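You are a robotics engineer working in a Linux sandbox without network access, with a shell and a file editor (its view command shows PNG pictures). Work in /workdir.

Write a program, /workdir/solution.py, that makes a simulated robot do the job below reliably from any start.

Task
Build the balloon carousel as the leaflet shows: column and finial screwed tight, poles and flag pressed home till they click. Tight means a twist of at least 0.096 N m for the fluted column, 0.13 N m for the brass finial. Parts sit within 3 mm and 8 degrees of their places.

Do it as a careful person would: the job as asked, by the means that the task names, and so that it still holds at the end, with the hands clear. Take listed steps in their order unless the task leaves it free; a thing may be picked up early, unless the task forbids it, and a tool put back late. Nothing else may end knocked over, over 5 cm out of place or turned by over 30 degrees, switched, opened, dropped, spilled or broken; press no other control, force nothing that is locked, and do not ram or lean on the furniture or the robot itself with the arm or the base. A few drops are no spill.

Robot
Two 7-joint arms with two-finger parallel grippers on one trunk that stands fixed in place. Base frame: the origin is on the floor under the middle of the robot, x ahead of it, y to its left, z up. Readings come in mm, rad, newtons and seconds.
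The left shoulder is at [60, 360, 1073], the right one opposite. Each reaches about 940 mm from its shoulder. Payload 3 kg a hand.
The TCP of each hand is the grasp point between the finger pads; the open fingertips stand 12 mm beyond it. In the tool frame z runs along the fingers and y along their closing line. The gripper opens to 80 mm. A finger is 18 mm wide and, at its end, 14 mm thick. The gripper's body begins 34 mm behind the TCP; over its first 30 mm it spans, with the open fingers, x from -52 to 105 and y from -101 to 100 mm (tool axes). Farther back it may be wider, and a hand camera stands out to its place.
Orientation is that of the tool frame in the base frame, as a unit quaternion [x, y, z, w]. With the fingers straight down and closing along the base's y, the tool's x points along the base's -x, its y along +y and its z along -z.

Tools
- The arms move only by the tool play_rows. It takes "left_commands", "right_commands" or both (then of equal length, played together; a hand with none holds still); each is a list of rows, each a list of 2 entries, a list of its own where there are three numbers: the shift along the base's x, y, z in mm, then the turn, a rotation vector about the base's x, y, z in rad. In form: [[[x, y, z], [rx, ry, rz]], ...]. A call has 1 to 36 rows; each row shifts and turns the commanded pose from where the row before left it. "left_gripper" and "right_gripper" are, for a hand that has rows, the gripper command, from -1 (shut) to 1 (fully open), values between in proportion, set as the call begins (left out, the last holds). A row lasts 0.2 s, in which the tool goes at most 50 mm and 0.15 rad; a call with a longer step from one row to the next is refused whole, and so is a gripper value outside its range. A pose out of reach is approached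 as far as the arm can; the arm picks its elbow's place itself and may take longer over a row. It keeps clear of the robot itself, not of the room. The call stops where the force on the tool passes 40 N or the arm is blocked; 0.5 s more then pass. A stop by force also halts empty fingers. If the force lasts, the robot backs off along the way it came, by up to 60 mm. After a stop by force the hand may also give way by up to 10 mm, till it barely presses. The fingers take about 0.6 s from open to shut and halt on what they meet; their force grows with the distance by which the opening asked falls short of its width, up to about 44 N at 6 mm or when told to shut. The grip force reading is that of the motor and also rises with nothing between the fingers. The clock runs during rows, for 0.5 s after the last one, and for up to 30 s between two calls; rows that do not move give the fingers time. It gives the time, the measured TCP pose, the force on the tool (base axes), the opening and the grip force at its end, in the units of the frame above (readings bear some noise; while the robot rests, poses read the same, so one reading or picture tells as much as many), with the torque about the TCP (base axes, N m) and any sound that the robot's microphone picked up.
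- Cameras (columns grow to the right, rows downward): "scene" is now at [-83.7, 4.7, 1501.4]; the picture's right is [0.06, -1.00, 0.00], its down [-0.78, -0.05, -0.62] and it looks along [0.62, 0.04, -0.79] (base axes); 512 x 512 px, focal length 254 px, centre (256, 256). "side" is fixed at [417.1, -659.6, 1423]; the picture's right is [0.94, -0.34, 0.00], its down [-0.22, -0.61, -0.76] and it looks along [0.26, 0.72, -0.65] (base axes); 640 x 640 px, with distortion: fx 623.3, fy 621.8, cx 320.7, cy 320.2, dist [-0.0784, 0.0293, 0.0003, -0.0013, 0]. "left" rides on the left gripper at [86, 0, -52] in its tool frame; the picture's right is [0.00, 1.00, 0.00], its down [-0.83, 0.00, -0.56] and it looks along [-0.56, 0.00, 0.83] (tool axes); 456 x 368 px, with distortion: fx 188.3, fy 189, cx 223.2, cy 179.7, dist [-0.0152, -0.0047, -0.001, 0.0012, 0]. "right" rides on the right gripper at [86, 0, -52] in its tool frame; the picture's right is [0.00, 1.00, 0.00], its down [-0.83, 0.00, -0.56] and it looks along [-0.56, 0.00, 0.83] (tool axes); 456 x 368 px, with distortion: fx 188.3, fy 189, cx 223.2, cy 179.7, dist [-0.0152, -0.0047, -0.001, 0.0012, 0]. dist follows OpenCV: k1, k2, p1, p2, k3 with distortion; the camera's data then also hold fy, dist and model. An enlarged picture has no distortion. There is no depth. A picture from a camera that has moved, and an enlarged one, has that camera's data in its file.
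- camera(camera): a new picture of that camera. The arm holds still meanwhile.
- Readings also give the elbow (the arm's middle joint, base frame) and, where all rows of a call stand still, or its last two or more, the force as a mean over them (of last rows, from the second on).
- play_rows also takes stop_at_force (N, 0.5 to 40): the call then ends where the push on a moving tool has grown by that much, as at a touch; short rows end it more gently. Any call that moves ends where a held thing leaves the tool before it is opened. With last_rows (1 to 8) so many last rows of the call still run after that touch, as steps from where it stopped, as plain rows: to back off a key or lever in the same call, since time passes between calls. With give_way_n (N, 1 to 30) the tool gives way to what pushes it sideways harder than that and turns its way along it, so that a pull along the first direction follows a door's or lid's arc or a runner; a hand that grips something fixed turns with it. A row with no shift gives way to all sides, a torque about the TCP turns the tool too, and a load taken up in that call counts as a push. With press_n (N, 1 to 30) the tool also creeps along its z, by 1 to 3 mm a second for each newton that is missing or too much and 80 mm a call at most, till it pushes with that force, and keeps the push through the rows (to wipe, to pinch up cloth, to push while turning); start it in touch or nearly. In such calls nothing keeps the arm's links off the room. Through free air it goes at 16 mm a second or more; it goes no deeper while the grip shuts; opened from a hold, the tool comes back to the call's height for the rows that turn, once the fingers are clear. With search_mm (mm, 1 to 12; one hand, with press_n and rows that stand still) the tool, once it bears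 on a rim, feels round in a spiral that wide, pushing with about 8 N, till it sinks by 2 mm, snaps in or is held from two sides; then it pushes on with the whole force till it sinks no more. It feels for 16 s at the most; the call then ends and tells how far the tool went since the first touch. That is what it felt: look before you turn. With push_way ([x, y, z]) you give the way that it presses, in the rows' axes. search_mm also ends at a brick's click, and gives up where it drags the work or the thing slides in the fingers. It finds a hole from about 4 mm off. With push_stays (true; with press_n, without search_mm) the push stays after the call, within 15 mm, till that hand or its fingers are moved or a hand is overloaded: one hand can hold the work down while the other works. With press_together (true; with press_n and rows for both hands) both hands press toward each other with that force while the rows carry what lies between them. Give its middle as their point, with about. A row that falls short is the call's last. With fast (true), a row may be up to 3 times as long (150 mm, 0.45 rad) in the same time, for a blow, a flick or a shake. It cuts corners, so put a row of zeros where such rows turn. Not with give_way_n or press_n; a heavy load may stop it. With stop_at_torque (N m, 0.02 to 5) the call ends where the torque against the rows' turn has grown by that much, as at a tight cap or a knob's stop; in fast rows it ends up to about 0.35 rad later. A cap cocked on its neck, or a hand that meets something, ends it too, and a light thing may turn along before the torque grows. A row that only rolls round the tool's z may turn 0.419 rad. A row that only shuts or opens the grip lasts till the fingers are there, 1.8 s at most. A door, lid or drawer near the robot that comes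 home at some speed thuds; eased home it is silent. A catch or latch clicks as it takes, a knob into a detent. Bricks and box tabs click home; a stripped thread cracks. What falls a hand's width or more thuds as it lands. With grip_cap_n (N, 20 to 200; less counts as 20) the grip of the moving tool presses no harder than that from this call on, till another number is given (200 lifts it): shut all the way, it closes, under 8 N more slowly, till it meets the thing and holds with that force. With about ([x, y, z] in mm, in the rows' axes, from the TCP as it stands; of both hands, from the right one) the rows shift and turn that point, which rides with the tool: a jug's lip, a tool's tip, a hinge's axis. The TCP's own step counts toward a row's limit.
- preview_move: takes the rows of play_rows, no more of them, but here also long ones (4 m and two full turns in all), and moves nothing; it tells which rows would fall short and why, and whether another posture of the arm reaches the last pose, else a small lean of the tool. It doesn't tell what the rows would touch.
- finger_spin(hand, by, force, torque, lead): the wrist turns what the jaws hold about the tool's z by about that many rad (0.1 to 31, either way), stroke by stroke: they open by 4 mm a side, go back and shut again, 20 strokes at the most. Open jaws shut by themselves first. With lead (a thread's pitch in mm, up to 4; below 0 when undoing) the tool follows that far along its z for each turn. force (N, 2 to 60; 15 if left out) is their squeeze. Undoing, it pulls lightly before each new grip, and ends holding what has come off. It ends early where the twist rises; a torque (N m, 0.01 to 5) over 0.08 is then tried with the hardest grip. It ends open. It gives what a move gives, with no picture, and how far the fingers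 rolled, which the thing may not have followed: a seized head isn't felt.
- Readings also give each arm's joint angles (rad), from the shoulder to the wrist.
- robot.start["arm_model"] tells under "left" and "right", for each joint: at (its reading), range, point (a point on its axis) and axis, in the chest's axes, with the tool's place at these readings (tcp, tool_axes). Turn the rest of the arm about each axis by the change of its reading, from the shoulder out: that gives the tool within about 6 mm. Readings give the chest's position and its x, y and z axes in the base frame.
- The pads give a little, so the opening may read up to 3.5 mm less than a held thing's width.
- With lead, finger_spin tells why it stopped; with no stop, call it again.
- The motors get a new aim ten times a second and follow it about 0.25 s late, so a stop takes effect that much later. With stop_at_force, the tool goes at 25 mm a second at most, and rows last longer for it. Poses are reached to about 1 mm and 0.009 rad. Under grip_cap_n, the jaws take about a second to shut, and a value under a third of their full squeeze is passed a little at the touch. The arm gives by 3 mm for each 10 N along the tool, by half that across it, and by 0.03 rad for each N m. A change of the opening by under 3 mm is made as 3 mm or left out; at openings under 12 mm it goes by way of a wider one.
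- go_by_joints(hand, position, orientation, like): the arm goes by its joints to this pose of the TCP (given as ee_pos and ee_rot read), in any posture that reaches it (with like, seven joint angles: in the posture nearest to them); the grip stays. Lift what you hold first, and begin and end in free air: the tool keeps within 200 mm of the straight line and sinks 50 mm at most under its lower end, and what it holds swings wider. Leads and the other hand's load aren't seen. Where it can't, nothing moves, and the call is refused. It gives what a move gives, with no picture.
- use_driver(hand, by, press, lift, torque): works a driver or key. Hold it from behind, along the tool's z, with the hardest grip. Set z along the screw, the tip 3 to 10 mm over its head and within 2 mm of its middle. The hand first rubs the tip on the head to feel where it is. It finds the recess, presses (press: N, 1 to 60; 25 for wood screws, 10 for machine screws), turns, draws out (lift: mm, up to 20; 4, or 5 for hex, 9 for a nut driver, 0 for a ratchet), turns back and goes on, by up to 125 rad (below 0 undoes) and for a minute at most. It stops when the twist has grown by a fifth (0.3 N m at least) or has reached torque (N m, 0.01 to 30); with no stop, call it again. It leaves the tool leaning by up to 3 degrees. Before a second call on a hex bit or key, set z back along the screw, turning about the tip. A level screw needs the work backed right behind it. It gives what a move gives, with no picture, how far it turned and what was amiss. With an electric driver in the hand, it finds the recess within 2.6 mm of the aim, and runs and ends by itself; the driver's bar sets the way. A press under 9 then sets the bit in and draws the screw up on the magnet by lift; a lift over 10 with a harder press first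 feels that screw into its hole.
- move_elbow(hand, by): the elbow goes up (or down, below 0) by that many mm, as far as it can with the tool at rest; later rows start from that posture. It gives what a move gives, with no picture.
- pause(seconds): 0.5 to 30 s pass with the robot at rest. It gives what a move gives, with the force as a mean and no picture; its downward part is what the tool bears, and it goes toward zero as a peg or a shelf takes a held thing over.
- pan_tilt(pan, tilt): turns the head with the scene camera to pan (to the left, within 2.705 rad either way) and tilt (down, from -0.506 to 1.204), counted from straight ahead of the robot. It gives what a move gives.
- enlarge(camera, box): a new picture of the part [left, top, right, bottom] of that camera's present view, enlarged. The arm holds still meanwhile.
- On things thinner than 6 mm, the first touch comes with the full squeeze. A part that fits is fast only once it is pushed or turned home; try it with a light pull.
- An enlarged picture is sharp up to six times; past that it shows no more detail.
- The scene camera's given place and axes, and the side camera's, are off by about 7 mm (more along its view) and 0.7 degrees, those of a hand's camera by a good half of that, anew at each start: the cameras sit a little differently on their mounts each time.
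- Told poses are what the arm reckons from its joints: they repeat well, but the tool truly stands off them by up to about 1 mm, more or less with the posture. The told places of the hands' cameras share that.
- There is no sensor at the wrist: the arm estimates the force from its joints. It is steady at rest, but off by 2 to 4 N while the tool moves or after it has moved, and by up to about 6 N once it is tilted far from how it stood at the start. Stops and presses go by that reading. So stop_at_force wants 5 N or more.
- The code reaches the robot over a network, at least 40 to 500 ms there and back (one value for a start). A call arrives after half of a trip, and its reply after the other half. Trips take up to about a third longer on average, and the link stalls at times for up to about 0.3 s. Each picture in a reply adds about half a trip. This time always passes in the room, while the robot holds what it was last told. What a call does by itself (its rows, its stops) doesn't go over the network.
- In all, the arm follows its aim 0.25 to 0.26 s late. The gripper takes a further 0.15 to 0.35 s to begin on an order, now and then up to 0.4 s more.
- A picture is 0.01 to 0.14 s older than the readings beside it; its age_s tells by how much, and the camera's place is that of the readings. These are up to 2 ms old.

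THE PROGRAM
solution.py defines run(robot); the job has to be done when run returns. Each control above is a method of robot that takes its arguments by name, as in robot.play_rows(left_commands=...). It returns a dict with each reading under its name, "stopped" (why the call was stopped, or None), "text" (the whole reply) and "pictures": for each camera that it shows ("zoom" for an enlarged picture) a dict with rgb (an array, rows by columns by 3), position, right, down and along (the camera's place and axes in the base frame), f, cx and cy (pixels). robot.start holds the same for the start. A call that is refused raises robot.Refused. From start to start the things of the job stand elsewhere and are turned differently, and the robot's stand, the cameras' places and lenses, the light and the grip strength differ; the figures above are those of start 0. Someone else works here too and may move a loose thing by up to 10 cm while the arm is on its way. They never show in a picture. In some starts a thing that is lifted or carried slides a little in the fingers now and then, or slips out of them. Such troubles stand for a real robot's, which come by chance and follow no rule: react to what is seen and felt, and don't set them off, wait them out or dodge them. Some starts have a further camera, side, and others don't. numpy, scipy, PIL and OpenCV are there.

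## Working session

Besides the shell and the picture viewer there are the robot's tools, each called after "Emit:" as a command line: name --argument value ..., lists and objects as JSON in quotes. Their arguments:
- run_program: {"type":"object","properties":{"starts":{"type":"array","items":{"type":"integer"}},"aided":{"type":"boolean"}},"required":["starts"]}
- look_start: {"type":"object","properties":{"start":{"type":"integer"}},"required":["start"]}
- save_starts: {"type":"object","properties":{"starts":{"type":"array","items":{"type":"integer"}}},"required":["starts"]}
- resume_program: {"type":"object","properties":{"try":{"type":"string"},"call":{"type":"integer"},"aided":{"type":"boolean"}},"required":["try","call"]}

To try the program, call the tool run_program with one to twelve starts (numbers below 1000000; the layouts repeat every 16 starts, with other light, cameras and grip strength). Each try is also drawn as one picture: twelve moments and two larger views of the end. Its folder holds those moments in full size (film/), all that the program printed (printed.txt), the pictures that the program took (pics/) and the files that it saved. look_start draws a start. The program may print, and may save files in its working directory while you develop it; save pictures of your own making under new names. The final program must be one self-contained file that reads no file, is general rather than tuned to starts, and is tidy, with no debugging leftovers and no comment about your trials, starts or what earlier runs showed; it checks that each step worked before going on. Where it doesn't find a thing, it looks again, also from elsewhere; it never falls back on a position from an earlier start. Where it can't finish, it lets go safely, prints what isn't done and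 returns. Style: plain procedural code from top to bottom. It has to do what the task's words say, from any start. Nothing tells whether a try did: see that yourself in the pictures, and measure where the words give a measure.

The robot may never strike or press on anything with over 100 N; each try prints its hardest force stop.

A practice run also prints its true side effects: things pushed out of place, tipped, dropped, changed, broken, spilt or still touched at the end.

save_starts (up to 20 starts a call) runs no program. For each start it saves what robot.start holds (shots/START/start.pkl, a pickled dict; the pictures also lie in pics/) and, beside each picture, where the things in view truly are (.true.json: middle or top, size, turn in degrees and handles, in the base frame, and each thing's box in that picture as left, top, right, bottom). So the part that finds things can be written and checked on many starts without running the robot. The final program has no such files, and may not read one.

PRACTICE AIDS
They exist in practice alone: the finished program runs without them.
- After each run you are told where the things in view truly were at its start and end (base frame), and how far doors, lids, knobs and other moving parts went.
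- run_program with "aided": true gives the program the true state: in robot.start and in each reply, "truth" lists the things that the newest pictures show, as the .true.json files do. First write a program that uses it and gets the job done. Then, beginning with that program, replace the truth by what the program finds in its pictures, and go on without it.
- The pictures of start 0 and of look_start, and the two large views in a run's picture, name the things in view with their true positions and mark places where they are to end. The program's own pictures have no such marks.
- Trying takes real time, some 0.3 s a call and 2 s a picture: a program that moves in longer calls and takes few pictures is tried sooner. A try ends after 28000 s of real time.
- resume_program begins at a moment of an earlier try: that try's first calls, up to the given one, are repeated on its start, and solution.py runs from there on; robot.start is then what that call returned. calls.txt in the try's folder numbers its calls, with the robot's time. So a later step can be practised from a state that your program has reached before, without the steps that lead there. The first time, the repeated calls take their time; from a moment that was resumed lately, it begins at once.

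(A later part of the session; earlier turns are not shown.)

```bash
cd /workdir && cat src/g_take.py
```

```text
# ---------------------------------------------------------------- planning how to take a part

# the height at which the jaws take a part, its width there, and the height that the fingertips have to stay over
GRIPS = dict(base=(48, 8, 43.5), column=(115, 5.4, 104), pole=(110, 5.8, 31), balloon=(35, 30.4, 2),
             canopy=(32, 23.8, 27.5), finial=(8, 24.8, 2), flag=(12, 13.9, 2))
FALLEN_GRIPS = dict(column=(75, 23.6), pole=(50, 5.8))
SQUEEZE = dict(balloon=25)
PITCHES = np.arange(-4, 5) * 0.2
YAWS = np.arange(24) * np.pi / 12


def grasps(name, skews):
    """Poses of the tool from which a part can be taken with level jaws, and what goes with them."""
    kind, (place, axes) = kind_of(name), things[name]
    height, width, floor = GRIPS[kind]
    if tilt(axes) < 0.2:
        floor += place[2]
        yaws = heading(axes) + np.array([0, np.pi]) if kind == "flag" else YAWS
    else:
        height, width = FALLEN_GRIPS.get(kind, (height, width))
        floor = lowest(kind, things[name]) - min(drop_of(name, things[name]), 0) + 1.6
        yaws = np.arctan2(axes[1, 2], axes[0, 2]) + grid([0, np.pi], skews).sum(1)
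    yaw, pitch = grid(yaws, [0] if kind == "flag" and tilt(axes) < 0.2 else PITCHES).T
    points = np.tile(place + axes[:, 2] * height, (len(yaw), 1))
    points[:, 2] = np.maximum(points[:, 2], floor + 12 * np.cos(pitch) + 9 * np.abs(np.sin(pitch)))
    top = balls_at(kind, things[name]) @ [0, 0, 1, 1]
    return dict(tool=(points, about(2, yaw) @ about(1, pitch) @ FINGERS_DOWN), height=height, width=width,
                opening=width + 13, hover=max(38, top.max() - points[:, 2].min() + 33))


def slant_of(held):
    """The angle between a held part's axis and the fingers; zero if it hangs straight from them."""
    return np.arctan2(held[1][..., 0, 2], -held[1][..., 2, 2])


def sight_costs(tool, points):
    """For many poses of the tool, what it costs that its camera has a poor view of the carousel and of a point on it."""
    top = top_piece()[0]
    eyes, axes = compose(tool, (CAMERA_AT, CAMERA_AXES))
    rim = (things[top][0] + key_of(top) + ring(62, 0, 16) - eyes[:, None]) @ axes
    shown = (np.abs(rim[..., :2]) < rim[..., 2:] * [1.1, 0.9]).all(-1).mean(-1)
    steep = unit(eyes - points)[:, 2] > 0.96
    return np.where(shown < 0.3, np.inf, 2 * (1 - shown) + 1.5 * hidden(eyes, points, {top}) + steep)


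def rank_goals(hand, held, opening, goals, skip):
    """For a part held in some way, the posture from which to lower it to each of its goals, and its cost."""
    tool = compose(goals["poses"], invert(held))
    joints, costs = rank_descents(hand, tool, goals["hover"], opening, skip)
    if "entries" in goals:
        costs += sight_costs(raised(tool, goals["hover"][:, None]), goals["entries"])
    return joints, costs + goals["costs"]


def plan_grasp(name, goals, skews):
    """The hand, the grasp and the posture that best suit both taking a part and bringing it to one of its goals."""
    ways = grasps(name, skews)
    held = compose(invert(ways["tool"]), things[name])
    slants = slant_of(held).round(1)
    best, upright = dict(cost=np.inf), "entries" in goals or name == "base"
    for hand in HANDS:
        joints, costs = rank_descents(hand, ways["tool"], ways["hover"], ways["opening"], [other(hand)])
        costs += state["doubt"] * state["dice"].random(len(costs)) + 6 * np.abs(held[1][:, 1, 2])
        if upright:
            costs += np.where(np.abs(slants) < 1.65, 2 * np.abs(slants) + (slants != 0), np.inf)
        tried = []
        for choice in cheapest(costs, 99):
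            if costs[choice] < best["cost"] and (slants[choice] not in tried or not upright) and len(tried) < 8:
                tried.append(slants[choice])
                one = (held[0][choice], held[1][choice])
                cost = costs[choice] + rank_goals(hand, one, ways["opening"], goals, [other(hand), name])[1].min()
                if cost < best["cost"]:
                    best = dict(cost=cost, hand=hand, choice=choice, joints=joints[choice], opening=ways["opening"])
    return best if np.isfinite(best["cost"]) else None


# ---------------------------------------------------------------- taking a part

def steer(robot, hand, tool, point=np.zeros(3)):
    """Move the tool to a pose, and true up the place of a point that rides with it."""
    aim = tool[0] + tool[1] @ point
    reply = move(robot, hand, tool, step=10)
    for _ in range(3):
        miss = aim - place_points(tool_pose(hand), point[None])[0]
        if reply["stopped"] or np.linalg.norm(miss * [1, 1, 0.4]) < 0.35:
            break
        reply = shift(robot, hand, miss)
    if reply["stopped"]:
        raise Setback(reply["stopped"])


def lower(robot, hand, depth, force=7):
    """Go straight down till the tool is pushed back with some force; tells how much of the depth is left."""
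    goal, before = tool_pose(hand)[0][2] - depth, np.inf
    for limit in range(force, force + 4):  # the arm's own friction can pass for a touch
        shift(robot, hand, (goal - tool_pose(hand)[0][2]) * UP, step=3.5, stop_at_force=limit)
        left = tool_pose(hand)[0][2] - goal
        if left < 1.2 or before - left < 1 or state["reading"][f"{hand}_force"][2] > 0.6 * limit:
            break
        before = left
    return left


def lift(robot, hand, height):
    reply = shift(robot, hand, height * UP, step=10)
    if reply["stopped"]:
        raise Setback(reply["stopped"])


def locate(views, name):
    """See whether a loose part is where it is thought to be; tells how far it is from there."""
    kind, before = kind_of(name), things[name]
    mark_sight(views, name)
    pose, sure = settle_pose(views, name, before)
    if sure * min(1.0, float(colour_score(views, name, pose))) < 0.36:
        pose, sure = search(views, name, before[0] + before[1] @ key_of(kind) + grid(*[np.arange(-30, 31, 3)] * 3))
    if sure < 0.36:
        state["lost_at"] = before[0]
        raise Setback(f"the {name} is not where it was")
    things[name] = pose
    set_base(things["base"])
    ends = on_axis(0, length_of(kind), 2)
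    return np.linalg.norm(place_points(pose, ends) - place_points(before, ends), axis=1).max()


def look_closely(robot, name):
    """Measure a loose part from two sides."""
    middle = things[name][0] + things[name][1][:, 2] * length_of(kind_of(name)) / 2
    hand, views = "left" if middle[1] > 0 else "right", []
    take_turn(robot, hand)
    for bearing, lean in ((-0.8, 0.55), (0.6, 0.35)):
        if aim_camera(robot, hand, middle, 200, bearing * np.sign(middle[1]), lean, name):
            views.append(snap_part(robot, hand, name, things[name], 25))
    if views:
        locate(views, name)


def pick_up(robot, name, goals, skews=(0,)):
    """Take a part, in a way that suits its goals, without lifting it yet; tells whether there is such a way."""
    for _ in range(4):
        plan = plan_grasp(name, goals, skews)
        if not plan:
            return False
        hand, standing = plan["hand"], tilt(things[name][1]) < 0.2
        take_turn(robot, hand)
        grip(robot, hand, plan["opening"])
        if not travel(robot, hand, plan["joints"]):
            state["doubt"] += 1
        elif (locate([snap_part(robot, hand, name, things[name], 14)], name) < 6
              and standing == (tilt(things[name][1]) < 0.2)):
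            break
    else:
        raise Setback(f"the hand does not get over the {name}")
    ways = grasps(name, skews)
    tool = tuple(part[plan["choice"]] for part in ways["tool"])
    steer(robot, hand, raised(tool, ways["hover"]))
    beyond = 0 if standing else 5  # by a fallen part the fingertips feel for the table
    if lower(robot, hand, tool_pose(hand)[0][2] - tool[0][2] + beyond) > 3 + beyond:
        raise Setback(f"the fingers met something over the {name}")
    if state["reading"]["stopped"] or beyond:
        lift(robot, hand, 1.5 if state["reading"]["stopped"] else beyond)
    width = grip(robot, hand, 0, grip_cap_n=SQUEEZE.get(kind_of(name), 200))
    if state["reading"]["stopped"] or not max(1.2, ways["width"] - 6) < width < ways["width"] + 5:
        state["lost_at"] = things[name][0]
        raise Setback(f"the fingers missed the {name}")
    place, axes = compose(invert(tool_pose(hand)), things[name])
    grasped = place + axes[:, 2] * ways["height"]
    if abs(slant_of((place, axes))) < 0.1:  # the pads' grooves set it straight
        axes = about(2, heading(axes)) @ np.diag([1.0, -1.0, -1.0])
        grasped[0] = 0
    load.update(name=name, hand=hand, pose=(grasped * [1, 0, 1] - axes[:, 2] * ways["height"], axes), width=width,
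                height=ways["height"], opening=ways["opening"], hover=ways["hover"], origin=things[name], failures=0)
    if name != "base":
        del things[name]
    return True


def load_pose():
    return compose(tool_pose(load["hand"]), load["pose"])


def still_held():
    """Whether a part is still between the jaws; if it has gone, its last place is noted."""
    if load and opening_of(load["hand"]) < max(0.9, load["width"] - 4.5):
        state["lost_at"] = load_pose()[0]
        load.clear()
    return bool(load)


def check_load():
    name = load["name"]
    if not still_held():
        raise Setback(f"the {name} slipped out of the fingers")


def fit_load(view, reach, swings):
    """The pose at which a view best shows the held part, which may have slid and swung; and how sure that is."""
    name, kind, frame = load["name"], kind_of(load["name"]), view["tool"][1]
    if abs(slant_of(load["pose"])) < 0.03 and len(swings) == 1:
        ways, spread = frame.T[1:] * [[0.15], [1]], [0.25, 0.5, 4, 0.03, 0.03, 0.05]
    else:
        ways, spread = (frame @ CAMERA_AXES).T[:2] * [[0.3], [0.6]], [2, 0.5, 2, 0.03, 0.1, 0.03]
    poses = [compose(view["tool"], compose((np.zeros(3), about(1, swing)), load["pose"])) for swing in swings]
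    poses = sorted((slide([view], kind, pose, [name], ways, reach) for pose in poses), key=lambda option: -option[1])
    return max((fit([view], kind, pose, [name], spread, frame, load["height"], (3, 2.5, 2, 1.5, 1, 0.6, 0.4))
                for pose, _ in poses[:3]), key=lambda option: option[1])


def look_at_load(robot):
    """Measure how the part sits in the fingers."""
    for reach, swings, enough in ((10, [0], 0.45), (25, np.arange(-4, 5) * 0.08, 0.33)):
        check_load()
        view = snap_part(robot, load["hand"], load["name"], load_pose(), reach)
        pose, sure = fit_load(view, reach, swings)
        if sure > enough:
            load["pose"] = compose(invert(view["tool"]), pose)
            return
        grip(robot, load["hand"], 0)
    check_load()
    raise Setback(f"the {load['name']} does not sit well in the fingers")


def carry(robot, goals):
    """Bring the held part over the handiest of its goals; tells which that is, or None if none can be reached."""
    joints, costs = rank_goals(load["hand"], load["pose"], load["opening"], goals, [])
    costs += state["doubt"] * state["dice"].random(len(costs))
    choice = next((choice for choice in cheapest(costs, 8) if travel(robot, load["hand"], joints[choice])), None)
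    check_load()
    return choice


def release(robot):
    """Open the jaws and draw the hand up and away."""
    hand, opening, hover = load["hand"], load["opening"], load["hover"]
    load.clear()
    grip(robot, hand, opening)
    lift(robot, hand, hover)


def free_spots(around, reach, room, skip):
    """Places on the bare table round a point, and what it costs that they have less room than wished."""
    spots = np.r_[around[:2], state["table"]] + grid(*[np.arange(-reach, reach + 1, 10)] * 2, [0])
    taken = (state["heights"] > 0) | (MAP_X[:, None] < state["front"]) | (MAP_X[:, None] > state["back"] - 40)
    edge = on_map(ndimage.distance_transform_edt(~taken & (MAP_Y < state["wall"] - 60)) * CELL, spots)
    balls = np.concatenate([balls_at(kind_of(name), pose) for name, pose in things.items() if name not in skip])
    gap = (cdist(spots[:, :2], balls[:, :2]) - balls[:, 3]).min(1)
    return spots, np.minimum(edge, gap), np.maximum(room - gap, 0) / 15


def spare_goals(name, pose):
    """Free places near the robot where a part can be laid as it lies, with its top toward the robot."""
    kind, wish = kind_of(name), np.array([630, 0.6 * pose[0][1], state["table"]])
    spots, gap, costs = free_spots(wish, 200, 130, [name])
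    costs += np.linalg.norm(spots - wish, axis=1) / 80 + np.maximum(20 + max(length_of(kind) / 2, radius_of(kind)) - gap, 0)
    picks = []
    for choice in cheapest(costs, 600):
        if len(picks) < 4 and all(np.linalg.norm(spots[choice] - spots[pick]) > 50 for pick in picks):
            picks.append(choice)
    spot, swing = grid(picks, YAWS[::2]).T
    spot, axes = spot.astype(int), about(2, swing) @ pose[1]
    places = spots[spot] - axes[:, :, 2] * [1, 1, 0] * length_of(kind) / 2
    places[:, 2] += pose[0][2] - lowest(kind, pose) + 1
    return dict(poses=(places, axes), hover=35, costs=costs[spot] + 4 * axes[:, 0, 2])


def lay_down(robot, *choices):
    """Put the held part down at the first set of goals that can be reached, or else where it is."""
    for goals in choices:
        if carry(robot, goals) is not None:
            break
    lower(robot, load["hand"], lowest(kind_of(load["name"]), load_pose()) - state["table"] + 1, 6)
    things[load["name"]] = load_pose()
    state["lost_at"] = load_pose()[0]
    release(robot)


def put_back(robot):
    """Put the held part where it came from, or else on a free place."""
    place, axes = load["origin"]
    lay_down(robot, dict(poses=(place[None], axes[None]), hover=25, costs=0), spare_goals(load["name"], load["origin"]))
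```

```bash
cd /workdir && cat src/h_build.py src/i_finish.py
```

```text
# ---------------------------------------------------------------- putting the parts on

# a part's seat over the base's foot; and over that seat, the height at which it meets its place and one that it
# only gets under when it has gone in
FITS = dict(column=(42, 12, 8), pole=(31, 11, 7), balloon=(60, 93, 85), canopy=(134, 47, 3), finial=(172, 9, 7.8),
            flag=(193, 8, 6))
QUARTERS = dict(red=0, yellow=1, green=2, blue=3)  # counter-clockwise, seen from above
PENNANT_QUARTERS = 1.5


def bring_base_near(robot):
    """Slide the base by its stud to where both hands reach it and have room, unless it stands there."""
    place, axes = things["base"]
    spots, gap, costs = free_spots(place, 200, 115, ["base"])
    shoulders = np.array([arms[hand]["point"][0, :2] for hand in HANDS])
    way = np.linalg.norm((spots - place)[:, :2], axis=1)
    costs += np.maximum(cdist(spots[:, :2], shoulders).max(1) - 745, 0) / 10 + way / 100 + 1.5 * (way > 5)
    side = round(len(spots) ** 0.5)
    steps = (side // 2 + np.multiply.outer(np.linspace(0, 1, 20), (spots - place)[:, :2] / 10)).transpose(2, 0, 1)
    narrowest = ndimage.map_coordinates(gap.reshape(side, side), steps, order=1, mode="nearest").min(0)
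    costs[(way > 5) & ((narrowest < min(76, gap[way.argmin()] - 2)) | (gap < 76))] = np.inf
    best = costs.argmin()
    goals = dict(poses=(spots[best][None], axes[None]), hover=38, costs=0)
    if way[best] > 5 and pick_up(robot, "base", goals):
        hand, way = load["hand"], (spots[best] - things["base"][0]) * [1, 1, 0]
        shift(robot, hand, 2.5 * UP)
        shift(robot, hand, way, step=6, stop_at_force=22)
        shift(robot, hand, -2.5 * UP)
        set_base((np.r_[load_pose()[0][:2], state["table"]], things["base"][1]))
        release(robot)
        if not look_at_base(robot, hand):
            raise Setback("the base did not come along")


def quarter_of(name):
    """Which of the base's four sockets a fitted pole or balloon is at."""
    return round(np.arctan2(seats[name][0][1], seats[name][0][0]) / (np.pi / 2)) % 4


def pennant_heading():
    return heading(things["base"][1]) + (quarter_of("balloon red") + PENNANT_QUARTERS) * np.pi / 2


def seat_goals(name):
    """The poses at which a part may be let go on the carousel."""
    kind = kind_of(name)
    seat, entry, _ = FITS[kind]
    places = [np.zeros(3)]
    if kind == "pole":
        places = np.delete(SOCKETS, [quarter_of(pole) for pole in POLES if pole in seats], 0)
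    elif kind == "balloon":
        places = SOCKETS
        if "balloon red" in seats:
            places = [SOCKETS[(quarter_of("balloon red") + QUARTERS[name.split()[1]]) % 4]]
    heights = {"balloon": [28, 42, 58, 75], "flag": [2]}.get(kind, [0])
    which, yaw, height = grid(range(len(places)), YAWS[::6] if kind == "canopy" else YAWS, heights).T
    places = np.array(places)[which.astype(int)] + seat * UP
    poses = compose(things["base"], (places + np.outer(height, UP), about(2, yaw)))
    costs = height / 25
    if kind == "flag":
        costs += 0.3 * np.abs(wrap(heading(poses[1]) - pennant_heading()))
    return dict(poses=poses, hover=entry + (40 if kind == "flag" else 16) - height, costs=costs, seats=places,
                heights=height, entries=place_points(things["base"], places + entry * UP))


def look_at_base(robot, hand):
    """Measure the base, or the canopy on it, from where a hand is; tells whether it shows."""
    name, seat = top_piece()
    pose = compose((np.r_[things["base"][0][:2], state["table"]], things["base"][1]), seat)
    view = snap(robot, hand, pose[0] + key_of(name) + ring(60, 0, 8), 14)
    for reach in (5, 16):
        place = compose(slide([view], name, pose, [name], LEVEL[:2], reach)[0], invert(seat))[0]
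        base, sure = fit_carousel([view], place, 0.6)
        if sure > 0.42:
            set_base(base)
            return True
    return False


def look_at_tip(robot, hand, name):
    """Measure the top end of a fitted part; where it doesn't show well, it is taken to stand straight on its seat."""
    kind = kind_of(name)
    tip = UP * length_of(kind)
    view = snap(robot, hand, place_points(things[name], np.array([tip, tip - 20 * UP])), 14)
    pose = slide([view], kind, things[name], [name], LEVEL[:2], 2)[0]
    pose, sure = fit([view], kind, pose, [name], [1.5, 1.5, 0.4, 0.003, 0.003, 0.01], reaches=(1.5, 1, 0.6, 0.4))
    thought, seen = (place_points(at, tip[None])[0] for at in (things[name], pose))
    return seen if sure > 0.55 and np.linalg.norm((seen - thought)[:2]) < 1.6 else thought


def look_at_seat(robot, seat):
    """Measure where the held part has to go."""
    hand, name = load["hand"], load["name"]
    things[name] = load_pose()
    try:
        if not look_at_base(robot, hand):
            raise Setback("the base is not where it was")
        place = place_points(things["base"], seat[None])[0]
        post = {"finial": "column", "flag": "finial"}.get(name)
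        if kind_of(name) == "balloon":
            post = min(POLES, key=lambda pole: np.linalg.norm(seats[pole][0] - seat))
        if post:
            place[:2] = look_at_tip(robot, hand, post)[:2]
        return place
    finally:
        del things[name]


def height_of(name):
    """How far over its seat a fitted part is."""
    return seats[name][0][2] - FITS[kind_of(name)][0]


def set_seat(name, height, axes=None):
    """Note how far over its seat a fitted part is, and how it is turned."""
    axes = seats[name][1] if axes is None else things["base"][1].T @ about(2, heading(axes))
    seats[name] = (np.r_[seats[name][0][:2], FITS[kind_of(name)][0] + max(height, 0)], axes)
    set_base(things["base"])


def gauge(robot, hand, name):
    """Measure a fitted part from where a hand is; tells whether it is seen to be in its place."""
    kind = kind_of(name)
    eye = compose(tool_pose(hand), (CAMERA_AT, CAMERA_AXES))[0]
    if unit(eye - things[name][0] - length_of(kind) * UP)[2] > 0.95 or not look_at_base(robot, hand):
        return False
    view = snap_part(robot, hand, name, things[name], 12)
    pose = slide([view], kind, things[name], [name], np.array([UP, 0.2 * view["tool"][1][:, 1]]), 7)[0]
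    pose, sure = fit([view], kind, pose, [name], [0.4, 0.4, 4, 0.02, 0.02, 0.3 if kind == "flag" else 0.01], pivot=0)
    height = pose[0][2] - things["base"][0][2] - FITS[kind][0]
    if sure > 0.33 and -2.5 < height < (2.5 if kind in ("balloon", "canopy") else FITS[kind][2]):
        set_seat(name, height, pose[1])
        return True
    return False


def inspect(robot, hand, name):
    """See that a part is in its place, if need be from other sides."""
    middle = things[name][0] + length_of(kind_of(name)) / 2 * UP
    inward = things["base"][0] - things[name][0] - 10 * toward_shoulder(hand, middle)
    bearing = np.arctan2(inward[1], inward[0])
    if gauge(robot, hand, name):
        return
    for swing in (0, -1.1, 1.1):
        if aim_camera(robot, hand, middle, 210, bearing + swing, 0.85, name) and gauge(robot, hand, name):
            return
    state.update(lost_at=middle, doubted=name)
    raise Setback(f"the {name} is not seen in its place")


def press(robot, hand):
    """Push down on what the jaws hold, harder and harder, till it clicks."""
    way = unit(0.18 * toward_shoulder(hand, tool_pose(hand)[0]) - UP)  # an arm under load creeps outward
    for force in (12, 17, 22, 28):
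        if not state["clicked"]:
            play(robot, hand, [STILL] * 9, press_n=force, push_way=way.tolist())


def hold_over(robot, place, height):
    """Hold the part upright at a height over a place, with the canopy's eyelets over the poles."""
    axes = load_pose()[1]
    axes = turn(np.cross(axes[:, 2], UP)) @ axes
    if load["name"] == "canopy":
        axes = about(2, wrap(heading(things["base"][1]) - heading(axes), np.pi / 2)) @ axes
    steer(robot, load["hand"], compose((place + height * UP, axes), invert(load["pose"])), load["pose"][0])


def put_on(robot, name):
    """Bring the held part to the carousel and lower it into its place; if it meets the rim, try a little aside."""
    hand, kind = load["hand"], kind_of(name)
    _, entry, inside = FITS[kind]
    take_turn(robot, hand)
    goals = seat_goals(name)
    choice = carry(robot, goals)
    if choice is None:
        raise Setback(f"there is no way to bring the {name} to its place")
    seat, stop, hover = goals["seats"][choice], goals["heights"][choice], goals["hover"][choice]
    state["clicked"] = False
    for aside in (np.zeros(3), np.zeros(3), *ring(1.6, 0, 5)):
        for _ in range(3):
            look_at_load(robot)
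            place, pose = look_at_seat(robot, seat), load_pose()
            if np.linalg.norm((pose[0] - place)[:2]) < 2.5 and tilt(pose[1]) < 0.04:
                break
            hold_over(robot, place, stop + hover)
        hold_over(robot, place + aside, entry + 4)
        lower(robot, hand, load_pose()[0][2] - place[2] - stop + 1.5 * (stop < 10), 6)
        check_load()
        if kind in ("column", "pole") and load_pose()[0][2] - place[2] < inside:
            look_at_load(robot)  # it may have been pushed up between the pads
        if load_pose()[0][2] - place[2] < inside:
            if kind == "pole":
                press(robot, hand)
            seats[name] = (seat, LEVEL)
            set_seat(name, 0 if kind == "balloon" else load_pose()[0][2] - place[2], load_pose()[1])
            load["hover"] = max(25, length_of(kind) - load["height"] + 26, entry - stop + 5)
            return release(robot)
        lift(robot, hand, place[2] + stop + hover - load_pose()[0][2])
    raise Setback(f"the {name} does not go in")


def shift_aside(robot, name):
    """Lay a loose part where it is handier; tells whether there is a way to."""
    goals = spare_goals(name, things[name])
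    if not pick_up(robot, name, goals, np.arange(-3, 5) * 0.4 if kind_of(name) == "balloon" else np.arange(-2, 3) * 0.4):
        return False
    lift(robot, load["hand"], load["hover"])
    lay_down(robot, goals)
    return True


def clear_the_way(robot):
    """Bring out the parts that the hands would not get at behind the finished carousel."""
    place, axes = things["base"]
    coming = {f"{kind} to come {number}": (place + axes @ socket + FITS[kind][0] * UP, axes)
              for number, socket in enumerate(SOCKETS) for kind in ("pole", "balloon")}
    coming.update({f"{kind} to come": (place + FITS[kind][0] * UP, axes) for kind in ("column", "canopy")})
    for name in (*BALLOONS, "finial", "flag"):
        if name in things and np.linalg.norm(things[name][0] - place) < 260:
            things.update(coming)
            ways = grasps(name, (0,))
            costs = [rank_descents(hand, ways["tool"], ways["hover"], ways["opening"], [other(hand)])[1] for hand in HANDS]
            for stand_in in coming:
                del things[stand_in]
            if np.isfinite(costs).sum() < 2:
                shift_aside(robot, name)


def fetch(robot, name):
    """Take a part so that it can go on the carousel; one that lies badly for that is first laid better."""
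    if name not in things:
        raise Setback(f"the {name} is not to be seen")
    for attempt in range(4):
        if attempt or tilt(things[name][1]) > 0.2:
            look_closely(robot, name)
        if pick_up(robot, name, seat_goals(name)):
            return lift(robot, load["hand"], load["hover"])
        shift_aside(robot, name)
    raise Setback(f"there is no way to take the {name}")


# ---------------------------------------------------------------- making the parts fast

THREADS = dict(column=(1.25, 18.5, 0.096), finial=(1.0, 37.5, 0.13))  # pitch, turn that runs it down, twist asked for
STROKE, STROKES = 0.16, 9
UPRIGHT_GRIPS = dict(column=(107, 24.6), pole=(105, 5.8), finial=(14.5, 24.8), flag=(14.5, 13.9))


def come_down_on(robot, name, yaws=YAWS, swing=0.0):
    """Bring open jaws straight down round a fitted part, ready to turn by some angle; tells which hand it is."""
    height, width = UPRIGHT_GRIPS[kind_of(name)]
    hover, ways = length_of(kind_of(name)) - height + 26, []
    places, axes = np.tile(things[name][0] + height * UP, (len(yaws), 1)), about(2, yaws) @ FINGERS_DOWN
    for hand in HANDS:
        joints, costs = rank_descents(hand, (places, axes), hover, width + 13, [name, other(hand)])
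        costs += (np.abs(joints[:, 6] - sense_of(hand) * swing / 2 - arms[hand]["range"][6].mean()) / 2) ** 4
        costs += np.linalg.norm(tool_pose(hand)[0] - places[0]) / 200 + state["doubt"] * state["dice"].random(len(costs))
        ways += [(costs[choice], hand, choice, joints[choice]) for choice in cheapest(costs, 3)]
    for _, hand, choice, joints in sorted(ways, key=lambda way: way[0]):
        take_turn(robot, hand)
        grip(robot, hand, width + 13)
        arrived = travel(robot, hand, joints)
        if arrived and not gauge(robot, hand, name):
            inspect(robot, hand, name)
            arrived = travel(robot, hand, joints)
        if arrived:
            tool = (np.r_[look_at_tip(robot, hand, name)[:2], things[name][0][2] + height], axes[choice])
            steer(robot, hand, raised(tool, hover))
            if lower(robot, hand, hover) > 3:
                raise Setback(f"the fingers met something over the {name}")
            steer(robot, hand, tool)
            return hand
    raise Setback(f"the hand does not get over the {name}")


def come_away(robot, hand, name):
    """Open the jaws round a fitted part, draw the hand up and look at the part."""
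    height, width = UPRIGHT_GRIPS[kind_of(name)]
    grip(robot, hand, width + 13)
    lift(robot, hand, length_of(kind_of(name)) - height + 26)
    inspect(robot, hand, name)


def run_down(robot, hand, name):
    """Spin the part between the jaws down its thread till the twist rises."""
    lead, turns, _ = THREADS[name]
    (place, axes), wrist, height, total = tool_pose(hand), joints_of(hand)[6], height_of(name), 0.0
    for _ in range(8):
        text = note(robot.finger_spin(hand=hand, by=13, force=20, torque=0.1, lead=lead))["text"]
        total += sum(map(float, re.findall(r"fingers rolled: *(-?[\d.]*\d)", text)))
        shift(robot, hand, np.zeros(3), sense_of(hand) * (joints_of(hand)[6] - wrist) * UP)
        sunk = min(total * lead / (2 * np.pi), height)
        set_seat(name, height - sunk)
        steer(robot, hand, (place - sunk * UP, axes))
        if "rose to the torque" in text or total > turns + 12:
            break


def tighten(robot, hand, name):
    """Turn the part on in short strokes with the hardest grip; tells the greatest twist that it took.

    The twist is the drop of the torque's reading as the jaws open, which leaves out the arm's own friction.
    """
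    greatest = 0.0
    for stroke in range(STROKES):
        grip(robot, hand, 0, grip_cap_n=200)
        strained = shift(robot, hand, np.zeros(3), -STROKE * UP)[f"{hand}_ft_torque"][2]
        grip(robot, hand, UPRIGHT_GRIPS[name][1] + 8)
        greatest = max(greatest, strained - state["reading"][f"{hand}_ft_torque"][2])
        if greatest > THREADS[name][2] * (1.7 - 0.06 * stroke):
            break
    return greatest


def screw_tight(robot, name):
    """Screw a part down and tight, with some twist to spare."""
    twist = 0.0
    for spare in (1.2, 1.15, 1.1, 1.0):
        hand = come_down_on(robot, name, swing=-STROKE * STROKES)
        run_down(robot, hand, name)
        twist = max(twist, tighten(robot, hand, name))
        come_away(robot, hand, name)
        if height_of(name) > 2.2:
            twist = 0.0
        if twist > spare * THREADS[name][2]:
            return
    raise Setback(f"the {name} does not get tight")


def press_home(robot, name):
    """Press a pole or the flag down till it clicks; the flag's pennant is first turned the way the leaflet shows."""
    def swing():
        return np.clip(wrap(pennant_heading() - heading(things[name][1])), -1.6, 1.6) if name == "flag" else 0.0

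    presses = 0
    for _ in range(7):
        if state["clicked"] or (presses > 1 and height_of(name) < 1):
            return
        yaws = heading(things[name][1]) + np.array([0, np.pi]) if name == "flag" else YAWS
        hand = come_down_on(robot, name, yaws, swing())
        grip(robot, hand, 0, grip_cap_n=200)
        angle, before = swing(), tool_pose(hand)[1]
        shift(robot, hand, np.zeros(3), angle * UP)
        set_seat(name, height_of(name), tool_pose(hand)[1] @ before.T @ things[name][1])
        if abs(angle) < 0.3:
            press(robot, hand)
            presses += 1
        come_away(robot, hand, name)
    if not state["clicked"]:
        raise Setback(f"the {name} does not click")


# ---------------------------------------------------------------- the job

STEPS = ("column", *POLES, *BALLOONS, "canopy", "finial", "flag")
PATIENCE = 8  # how often one step may go wrong


def fit_part(robot, name):
    """Do one step of the leaflet, from wherever it was left."""
    kind = kind_of(name)
    if name in seats:
        hand = "left" if things[name][0][1] > 0 else "right"
        take_turn(robot, hand)
    else:
        if not load:
            fetch(robot, name)
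        hand = load["hand"]
        put_on(robot, name)
    inspect(robot, hand, name)
    if kind in THREADS:
        screw_tight(robot, name)
    elif kind in ("pole", "flag"):
        press_home(robot, name)
    set_seat(name, 0)


def back_off(robot):
    """Get the hands up from the work. A part is put back if it is held out of turn or has failed to go on twice."""
    note(robot.pause(seconds=1))
    if load:
        grip(robot, load["hand"], 0)
        load["failures"] += 1
    if load.get("name") == "base":
        load.clear()
    still_held()
    for hand in HANDS:
        if tool_pose(hand)[0][2] - state["table"] < 260:
            if not holds(hand):
                grip(robot, hand, min(80, opening_of(hand) + 13))
            shift(robot, hand, 45 * UP, step=10)
    if still_held() and (load["failures"] > 1 or load["name"] != state["step"]):
        put_back(robot)


def finish(robot):
    """Put back what is still held and draw both arms back."""
    if still_held():
        put_back(robot)
    for hand in HANDS:
        park(robot, hand)


def run(robot):
    begin(robot)
    todo, attempt, failures = list(STEPS), 0, 0
    while todo and failures < PATIENCE:
        try:
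            if attempt:
                back_off(robot)
            take_stock(robot, attempt)
            if not seats and not load:
                bring_base_near(robot)
                clear_the_way(robot)
            while todo:
                state["step"] = todo[0]
                fit_part(robot, todo[0])
                todo.pop(0)
                failures, state["doubt"] = 0, 0.0
        except Exception as trouble:
            print(f"Looking again: {trouble}.")
            attempt, failures = attempt + 1, failures + 1
            state["doubt"] += 0.7
    for step in (back_off, finish) if todo else (finish,):
        try:
            step(robot)
        except Exception as trouble:
            print(f"While drawing back: {trouble}.")
    print("Not done: " + ", ".join(todo) if todo else "The carousel is built.")
```

```bash
cd /workdir && cat src/c_vision.py
```

```text
# ---------------------------------------------------------------- pictures

def make_view(hand, picture, opening):
    """A picture with its camera's pose and the pose of the tool that carries the camera."""
    axes = turn(turn_vector(np.stack([picture["right"], picture["down"], picture["along"]], 1)))
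    told = (np.array(picture["position"], float), axes)
    return dict(hand=hand, rgb=picture["rgb"], f=picture["f"], told=told, opening=opening,
                centre=np.array([picture["cx"], picture["cy"]]) - 0.5,
                tool=compose(told, invert((CAMERA_AT, CAMERA_AXES))))


def camera_pose(view, offset=None):
    """Where the camera truly is: its told pose, corrected by how it sits on its mount."""
    offset = state["offset"][view["hand"]] if offset is None else offset
    return compose(view["told"], (offset[:3], turn(offset[3:])))


def project(view, points, offset=None):
    """Pixels and depths of points."""
    eye, axes = camera_pose(view, offset)
    seen = (points - eye) @ axes
    depth = np.maximum(seen[..., 2], 1.0)
    return seen[..., :2] / depth[..., None] * view["f"] + view["centre"], depth


def in_frame(view, pixels, border=3):
    height, width = view["rgb"].shape[:2]
    return ((pixels > border) & (pixels < [width - 1 - border, height - 1 - border])).all(-1)


def lookup(image, pixels):
    """Values at the nearest pixels."""
    column = np.clip(np.rint(pixels[..., 0]), 0, image.shape[1] - 1).astype(int)
    row = np.clip(np.rint(pixels[..., 1]), 0, image.shape[0] - 1).astype(int)
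    return image[row, column]


def balance_white(views):
    """The table is grey and fills most of these pictures: its colour gives the camera's cast."""
    pixels = np.concatenate([view["rgb"][::4, ::4].reshape(-1, 3) for view in views]) + 1.0
    chroma = np.log(pixels[:, [0, 2]] / pixels[:, [1]])
    counts, reds, blues = np.histogram2d(*chroma.T, bins=100, range=[(-0.5, 0.5)] * 2)
    counts = ndimage.gaussian_filter(counts, 1.2)
    peaks = np.argwhere((counts == ndimage.maximum_filter(counts, 5)) & (counts > 0.35 * counts.max()))
    red, blue = peaks[np.argmax(peaks[:, 1] - peaks[:, 0])]  # walls and paper are warmer than the table
    grey = np.linalg.norm(chroma - [reds[red] + 0.005, blues[blue] + 0.005], axis=1) < 0.04
    return np.median(pixels[grey], 0)


def balanced(view, blur):
    return cv2.GaussianBlur((view["rgb"] / state["white"][view["hand"]]).astype(np.float32), (0, 0), blur)


def colour_mask(view, colour):
    """The pixels of a view that have a named colour."""
    if "colours" not in view:
        hue, strength, light = cv2.split(cv2.cvtColor(balanced(view, 0.7), cv2.COLOR_RGB2HSV))
        hue = (hue + 60) % 360 - 60

        def having(low, high, least, most=1.1):
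            return (hue > low) & (hue < high) & (strength > least) & (strength < most)

        view["colours"] = dict(
            table=(strength < 0.05) & (light > 0.3), cream=having(15, 75, 0.055, 0.3) & (light > 0.35),
            red=having(-16, 5, 0.3), mahogany=having(5, 18, 0.2), wood=having(27, 36, 0.4, 0.68),
            brass=having(24, 52, 0.58) | having(37, 52, 0.48), yellow=having(38, 52, 0.47),
            green=having(108, 150, 0.22), teal=having(160, 198, 0.2), blue=having(207, 236, 0.25),
            tinted=strength > 0.3)
    return view["colours"][colour]


def gradients(view):
    """Slopes of the picture's three colours along its rows and columns, in units of its grain."""
    if "slopes" not in view:
        image = np.log(balanced(view, 1.0) + 0.2)
        slopes = [cv2.Sobel(image, cv2.CV_32F, *order, ksize=3) / 8 for order in ((1, 0), (0, 1))]
        grain = np.percentile(np.sqrt((slopes[0] ** 2 + slopes[1] ** 2).sum(2)), 30)
        view["slopes"] = [slope / (0.012 + 2 * grain) for slope in slopes]
    return view["slopes"]


def edge_strength(right, down, normal):
    """How much of an edge with this normal the slopes show."""
    across = right * normal[..., :1] + down * normal[..., 1:]
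    along = right * normal[..., 1:] - down * normal[..., :1]
    return np.maximum(np.sqrt((across ** 2).sum(-1)) - 1.2 * np.sqrt((along ** 2).sum(-1)), 0)


def edge_maps(view):
    """For each pixel and twelve directions, how surely an edge runs there."""
    if "edges" not in view:
        right, down = gradients(view)
        xx, xy, yy = (right * right).sum(2), (right * down).sum(2), (down * down).sum(2)
        maps = []
        for angle in np.arange(12) * np.pi / 12:
            c, s = float(np.cos(angle)), float(np.sin(angle))
            across = np.abs(c * c * xx + 2 * c * s * xy + s * s * yy)
            strength = np.maximum(np.sqrt(across) - 1.5 * np.sqrt(np.abs(xx + yy - across)), 0)
            maps.append((255 * strength / (strength + 1)).astype(np.uint8))
        view["edges"] = np.stack(maps, 2)
    return view["edges"]


# ---------------------------------------------------------------- what a part looks like

def outline(kind, eye, spacing):
    """Points and directions of the lines that a part shows to an eye, all in the part's frame."""
    shape = SHAPES[kind]
    radius, height, drawn = np.array(shape["profile"], float).T
    step_r, step_z = np.diff(radius), np.diff(height)
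    distance, bearing = np.hypot(eye[0], eye[1]), np.arctan2(eye[1], eye[0])
    points, ways = [], []

    def add_line(start, end):
        count = int(round(np.linalg.norm(end - start) / spacing))
        share = (np.arange(count)[:, None] + 0.5) / max(count, 1)
        points.append(start + share * (end - start))
        ways.append(np.tile(unit(end - start), (count, 1)))

    def add_circle(x, y, z, r, keep):
        rim = ring(r, z, max(12, int(2 * np.pi * r / min(spacing, 0.6 * r))))
        rim = rim[keep(rim[:, :2] @ eye[:2] / r)]
        points.append(rim + [x, y, 0])
        ways.append(np.cross(UP, rim) / r)

    def faces_eye(i, toward):
        return step_z[i] * (toward - radius[i]) - step_r[i] * (eye[2] - height[i]) > 0

    for i in range(1, len(radius) - 1):
        convex = step_r[i - 1] * step_z[i] - step_z[i - 1] * step_r[i] > 0

        def shows(toward):
            lower, upper = faces_eye(i - 1, toward), faces_eye(i, toward)
            return ((lower != upper) & convex) | (lower & upper & bool(drawn[i]))

        add_circle(0, 0, height[i], radius[i], shows)
        if step_z[i] > 0:
            cosine = (radius[i] + step_r[i] / step_z[i] * (eye[2] - height[i])) / max(distance, 1e-6)
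            for side in (-1, 1) if abs(cosine) < 1 else ():
                angle = bearing + side * np.arccos(cosine)
                out = np.array([np.cos(angle), np.sin(angle), 0])
                add_line(radius[i] * out + height[i] * UP, radius[i + 1] * out + height[i + 1] * UP)
    for x, y, z, r, way in shape["circles"]:
        if way * (eye[2] - z) > 0.25 * np.linalg.norm(eye):
            add_circle(x, y, z, r, lambda toward: np.ones(len(toward), bool))
    if kind == "flag":
        add_line(PENNANT[0], PENNANT[1])
        add_line(PENNANT[1], PENNANT[2])
    points, ways = np.concatenate(points), np.concatenate(ways)
    free = ~behind_solid(kind, eye, points, -0.3)
    return points[free], ways[free]


def behind_solid(kind, eye, points, margin):
    """Which points a part hides from an eye, all in the part's frame."""
    rays = eye - points
    flat = np.maximum((rays[:, :2] ** 2).sum(1), 1e-6)
    nearest = -(points[:, :2] * rays[:, :2]).sum(1) / flat
    half = (radius_of(kind) + 1) / np.sqrt(flat)
    ends = np.sort((np.array([0, length_of(kind)]) - points[:, 2:]) / (rays[:, 2:] + 1e-9), 1)
    first = np.clip(np.maximum(nearest - half, ends[:, 0]), 0.6 / np.linalg.norm(rays, axis=1), 1)
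    last = np.clip(np.minimum(nearest + half, ends[:, 1]), first, 1)
    shares = np.concatenate([np.linspace(first, last, 20, axis=1), np.clip(nearest, first, last)[:, None]], 1)
    path = points[:, None] + shares[..., None] * rays[:, None]
    return (np.hypot(path[..., 0], path[..., 1]) < radius_at(kind, path[..., 2]) + margin).any(1)


def hand_boxes(opening):
    """The hand as boxes in the tool frame, each as its lowest and its highest corner."""
    gap = opening / 2
    boxes = [((-9, gap, -10), (9, gap + 14, 12)), ((-10.5, gap + 3, -34), (10.5, gap + 27, -10))]
    boxes += [((a[0], -b[1], a[2]), (b[0], -a[1], b[2])) for a, b in boxes]
    boxes += [((-20, -102, -60), (20, 102, -34)), ((-31, -102, -100), (31, 102, -52)),
              ((-53, -30, -84), (-20, 30, -45)), ((20, -9, -92), (90, 9, -58)), ((76, -14, -82), (114, 14, -44))]
    return np.array(boxes, float)


def behind_fingers(tool, opening, eye, points):
    """Which points the hand hides from its own camera."""
    start, rays = (eye - tool[0]) @ tool[1], (points - eye) @ tool[1]
    boxes = hand_boxes(opening)[:5] + [[-1, -0.8, -1], [1, 0.8, 1]]
    shares = (boxes - start) / (rays[..., None, None, :] + 1e-9)
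    enter, leave = shares.min(-2).max(-1), shares.max(-2).min(-1)
    return ((enter < leave) & (enter < 1) & (leave > 0)).any(-1)


def visible(view, points, skip=()):
    """Which points neither the hand, a board nor another known part hides."""
    eye = camera_pose(view)[0]
    free = ~behind_fingers(view["tool"], view["opening"], eye, points) & (points[:, 2] > ground(points) - 2)
    rays = unit(points - eye)
    for name, (place, axes) in things.items():
        kind = kind_of(name)
        middle = place + axes[:, 2] * length_of(kind) / 2 - eye
        bound = np.hypot(length_of(kind) / 2, radius_of(kind))
        near = free & (middle @ middle - (rays @ middle) ** 2 < bound ** 2)
        if name not in skip and near.any():
            margin = -0.3 if kind in ("base", "canopy") else 0.5
            free[near] = ~behind_solid(kind, (eye - place) @ axes, (points[near] - place) @ axes, margin)
    return free


def seen_edges(view, kind, pose, skip):
    """The edges that a part at a pose would show in a view: points, pixels, normals and pixels per mm."""
    eye = (camera_pose(view)[0] - pose[0]) @ pose[1]
    spacing = {"base": 2.5, "canopy": 2.5, "column": 1.6, "pole": 1.5, "balloon": 1.1}.get(kind, 0.7)
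    points, ways = outline(kind, eye, min(spacing, 4 * np.linalg.norm(eye - key_of(kind)) / view["f"]))
    points, ways = place_points(pose, points), ways @ pose[1].T
    pixels, depth = project(view, points)
    along = unit(project(view, points + 0.1 * ways)[0] - pixels)
    keep = in_frame(view, pixels)
    keep[keep] = visible(view, points[keep], skip)
    return points[keep], pixels[keep], along[keep][:, ::-1] * [1, -1], view["f"] / depth[keep]


def match_edges(view, kind, pose, skip, reach):
    """Each expected edge point with the nearest edge in the picture, looked for within a reach."""
    points, pixels, normals, scale = seen_edges(view, kind, pose, skip)
    if len(points) < 8:
        return None
    span = max(2.0, reach * float(scale.mean()))
    steps = np.arange(-int(span) - 2, int(span) + 3)
    spots = (pixels[:, None] + steps[:, None] * normals[:, None]).astype(np.float32)
    right, down = [cv2.remap(slope, spots, None, cv2.INTER_LINEAR) for slope in gradients(view)]
    strength = edge_strength(right, down, normals[:, None])
    before, at, after = strength[:, :-2], strength[:, 1:-1], strength[:, 2:]
    sure = at ** 2 / (at ** 2 + 1) * ((at >= before) & (at > after))
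    best = (np.arange(len(points)), (sure * np.sqrt(at) ** 0.5 * np.exp(-(steps[1:-1] / span) ** 2)).argmax(1))
    bend = np.minimum(before[best] - 2 * at[best] + after[best], -1e-6)
    miss = steps[1:-1][best[1]] + np.clip((before[best] - after[best]) / (2 * bend), -0.5, 0.5)
    return dict(view=view, points=points, normals=normals, scale=scale, sure=sure[best], miss=miss / scale,
                aim=(pixels * normals).sum(1) + miss, grain=np.hypot(0.5 / scale, 0.15))


def slide(views, kind, pose, skip, ways, reach):
    """Shift a pose along two directions to where its edges best meet the pictures'; also tell how well they do."""
    step = reach / 14
    shifts = grid(*[np.arange(-14, 15) * step] * 2) @ ways
    total, count = np.zeros(len(shifts)), 20
    for view in views:
        points, _, normals, scale = seen_edges(view, kind, pose, skip)
        if len(points) >= 8:
            size = 2 * int(0.5 * step * scale.mean()) + 1
            layer = np.rint(np.arctan2(normals[:, 1], normals[:, 0]) * 12 / np.pi).astype(int) % 12
            pixels = np.rint(project(view, points + shifts[:, None])[0]).astype(int)
            pixels = np.clip(pixels, 0, np.array(view["rgb"].shape[1::-1]) - 1)
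            low, high = pixels.min((0, 1)), pixels.max((0, 1)) + 1
            maps = cv2.dilate(edge_maps(view)[low[1]:high[1], low[0]:high[0]], np.ones((size, size), np.uint8))
            total += maps[pixels[..., 1] - low[1], pixels[..., 0] - low[0], layer].sum(1) / 255
            count += len(points)
    total = total / count - 0.02 * np.linalg.norm(shifts, axis=1) / reach
    return (pose[0] + shifts[total.argmax()], pose[1]), total.max()


def fit(views, kind, pose, skip, spread, frame=LEVEL, pivot=None, reaches=(2.5, 1.5, 1.0, 0.6, 0.4), riders=()):
    """Fit a part's edges, and those of any parts that ride on it, to the pictures' edges.

    The spread tells how far the part may shift along and turn about the axes of a frame, at a pivot on its own axis.
    Returns the pose and the share of its edges that the pictures bear out.
    """
    middle = UP * (key_of(kind) if pivot is None else pivot)
    place, axes = pose[0] + pose[1] @ middle, pose[1]
    stiffness = np.diag(1 / np.asarray(spread, float) ** 2)
    moved, support = np.zeros(6), 0.0
    for reach in reaches:
        now = (place - axes @ middle, axes)
        bodies = [(kind, now, skip)] + [(kind_of(name), compose(now, seat), [name]) for name, seat in riders]
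        found = [match_edges(view, *body, reach) for view in views for body in bodies]
        found = [match for match in found if match]
        if not found:
            return pose, 0.0
        slopes = []
        for match in found:
            eye, camera = camera_pose(match["view"])
            seen = (match["points"] - eye) @ camera
            normal = match["normals"]
            pull = np.column_stack([normal, -(normal * seen[:, :2]).sum(1) / seen[:, 2]]) @ camera.T
            slopes.append(np.concatenate([pull @ frame, np.cross(match["points"] - place, pull) @ frame], 1))
        slopes = np.concatenate(slopes)
        miss, sure, grain = [np.concatenate([match[key] for match in found]) for key in ("miss", "sure", "grain")]
        change = np.zeros(6)
        for width in (0.8 * reach, 0.5 * reach, 0.3 * reach, 0.3 * reach):
            left = miss - slopes @ change
            weight = sure / (1 + left ** 2 / (width ** 2 + grain ** 2)) ** 2 / grain ** 2 * 25 * len(found) / len(miss)
            change = np.linalg.solve((slopes.T * weight) @ slopes + stiffness,
                                     (slopes.T * weight) @ miss - stiffness @ moved)
        support = float(np.mean(sure * np.exp(-((miss - slopes @ change) / (2.5 * grain)) ** 2)))
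        moved += change
        place, axes = place + frame @ change[:3], turn(frame @ change[3:]) @ axes
    return (place - axes @ middle, axes), support
```

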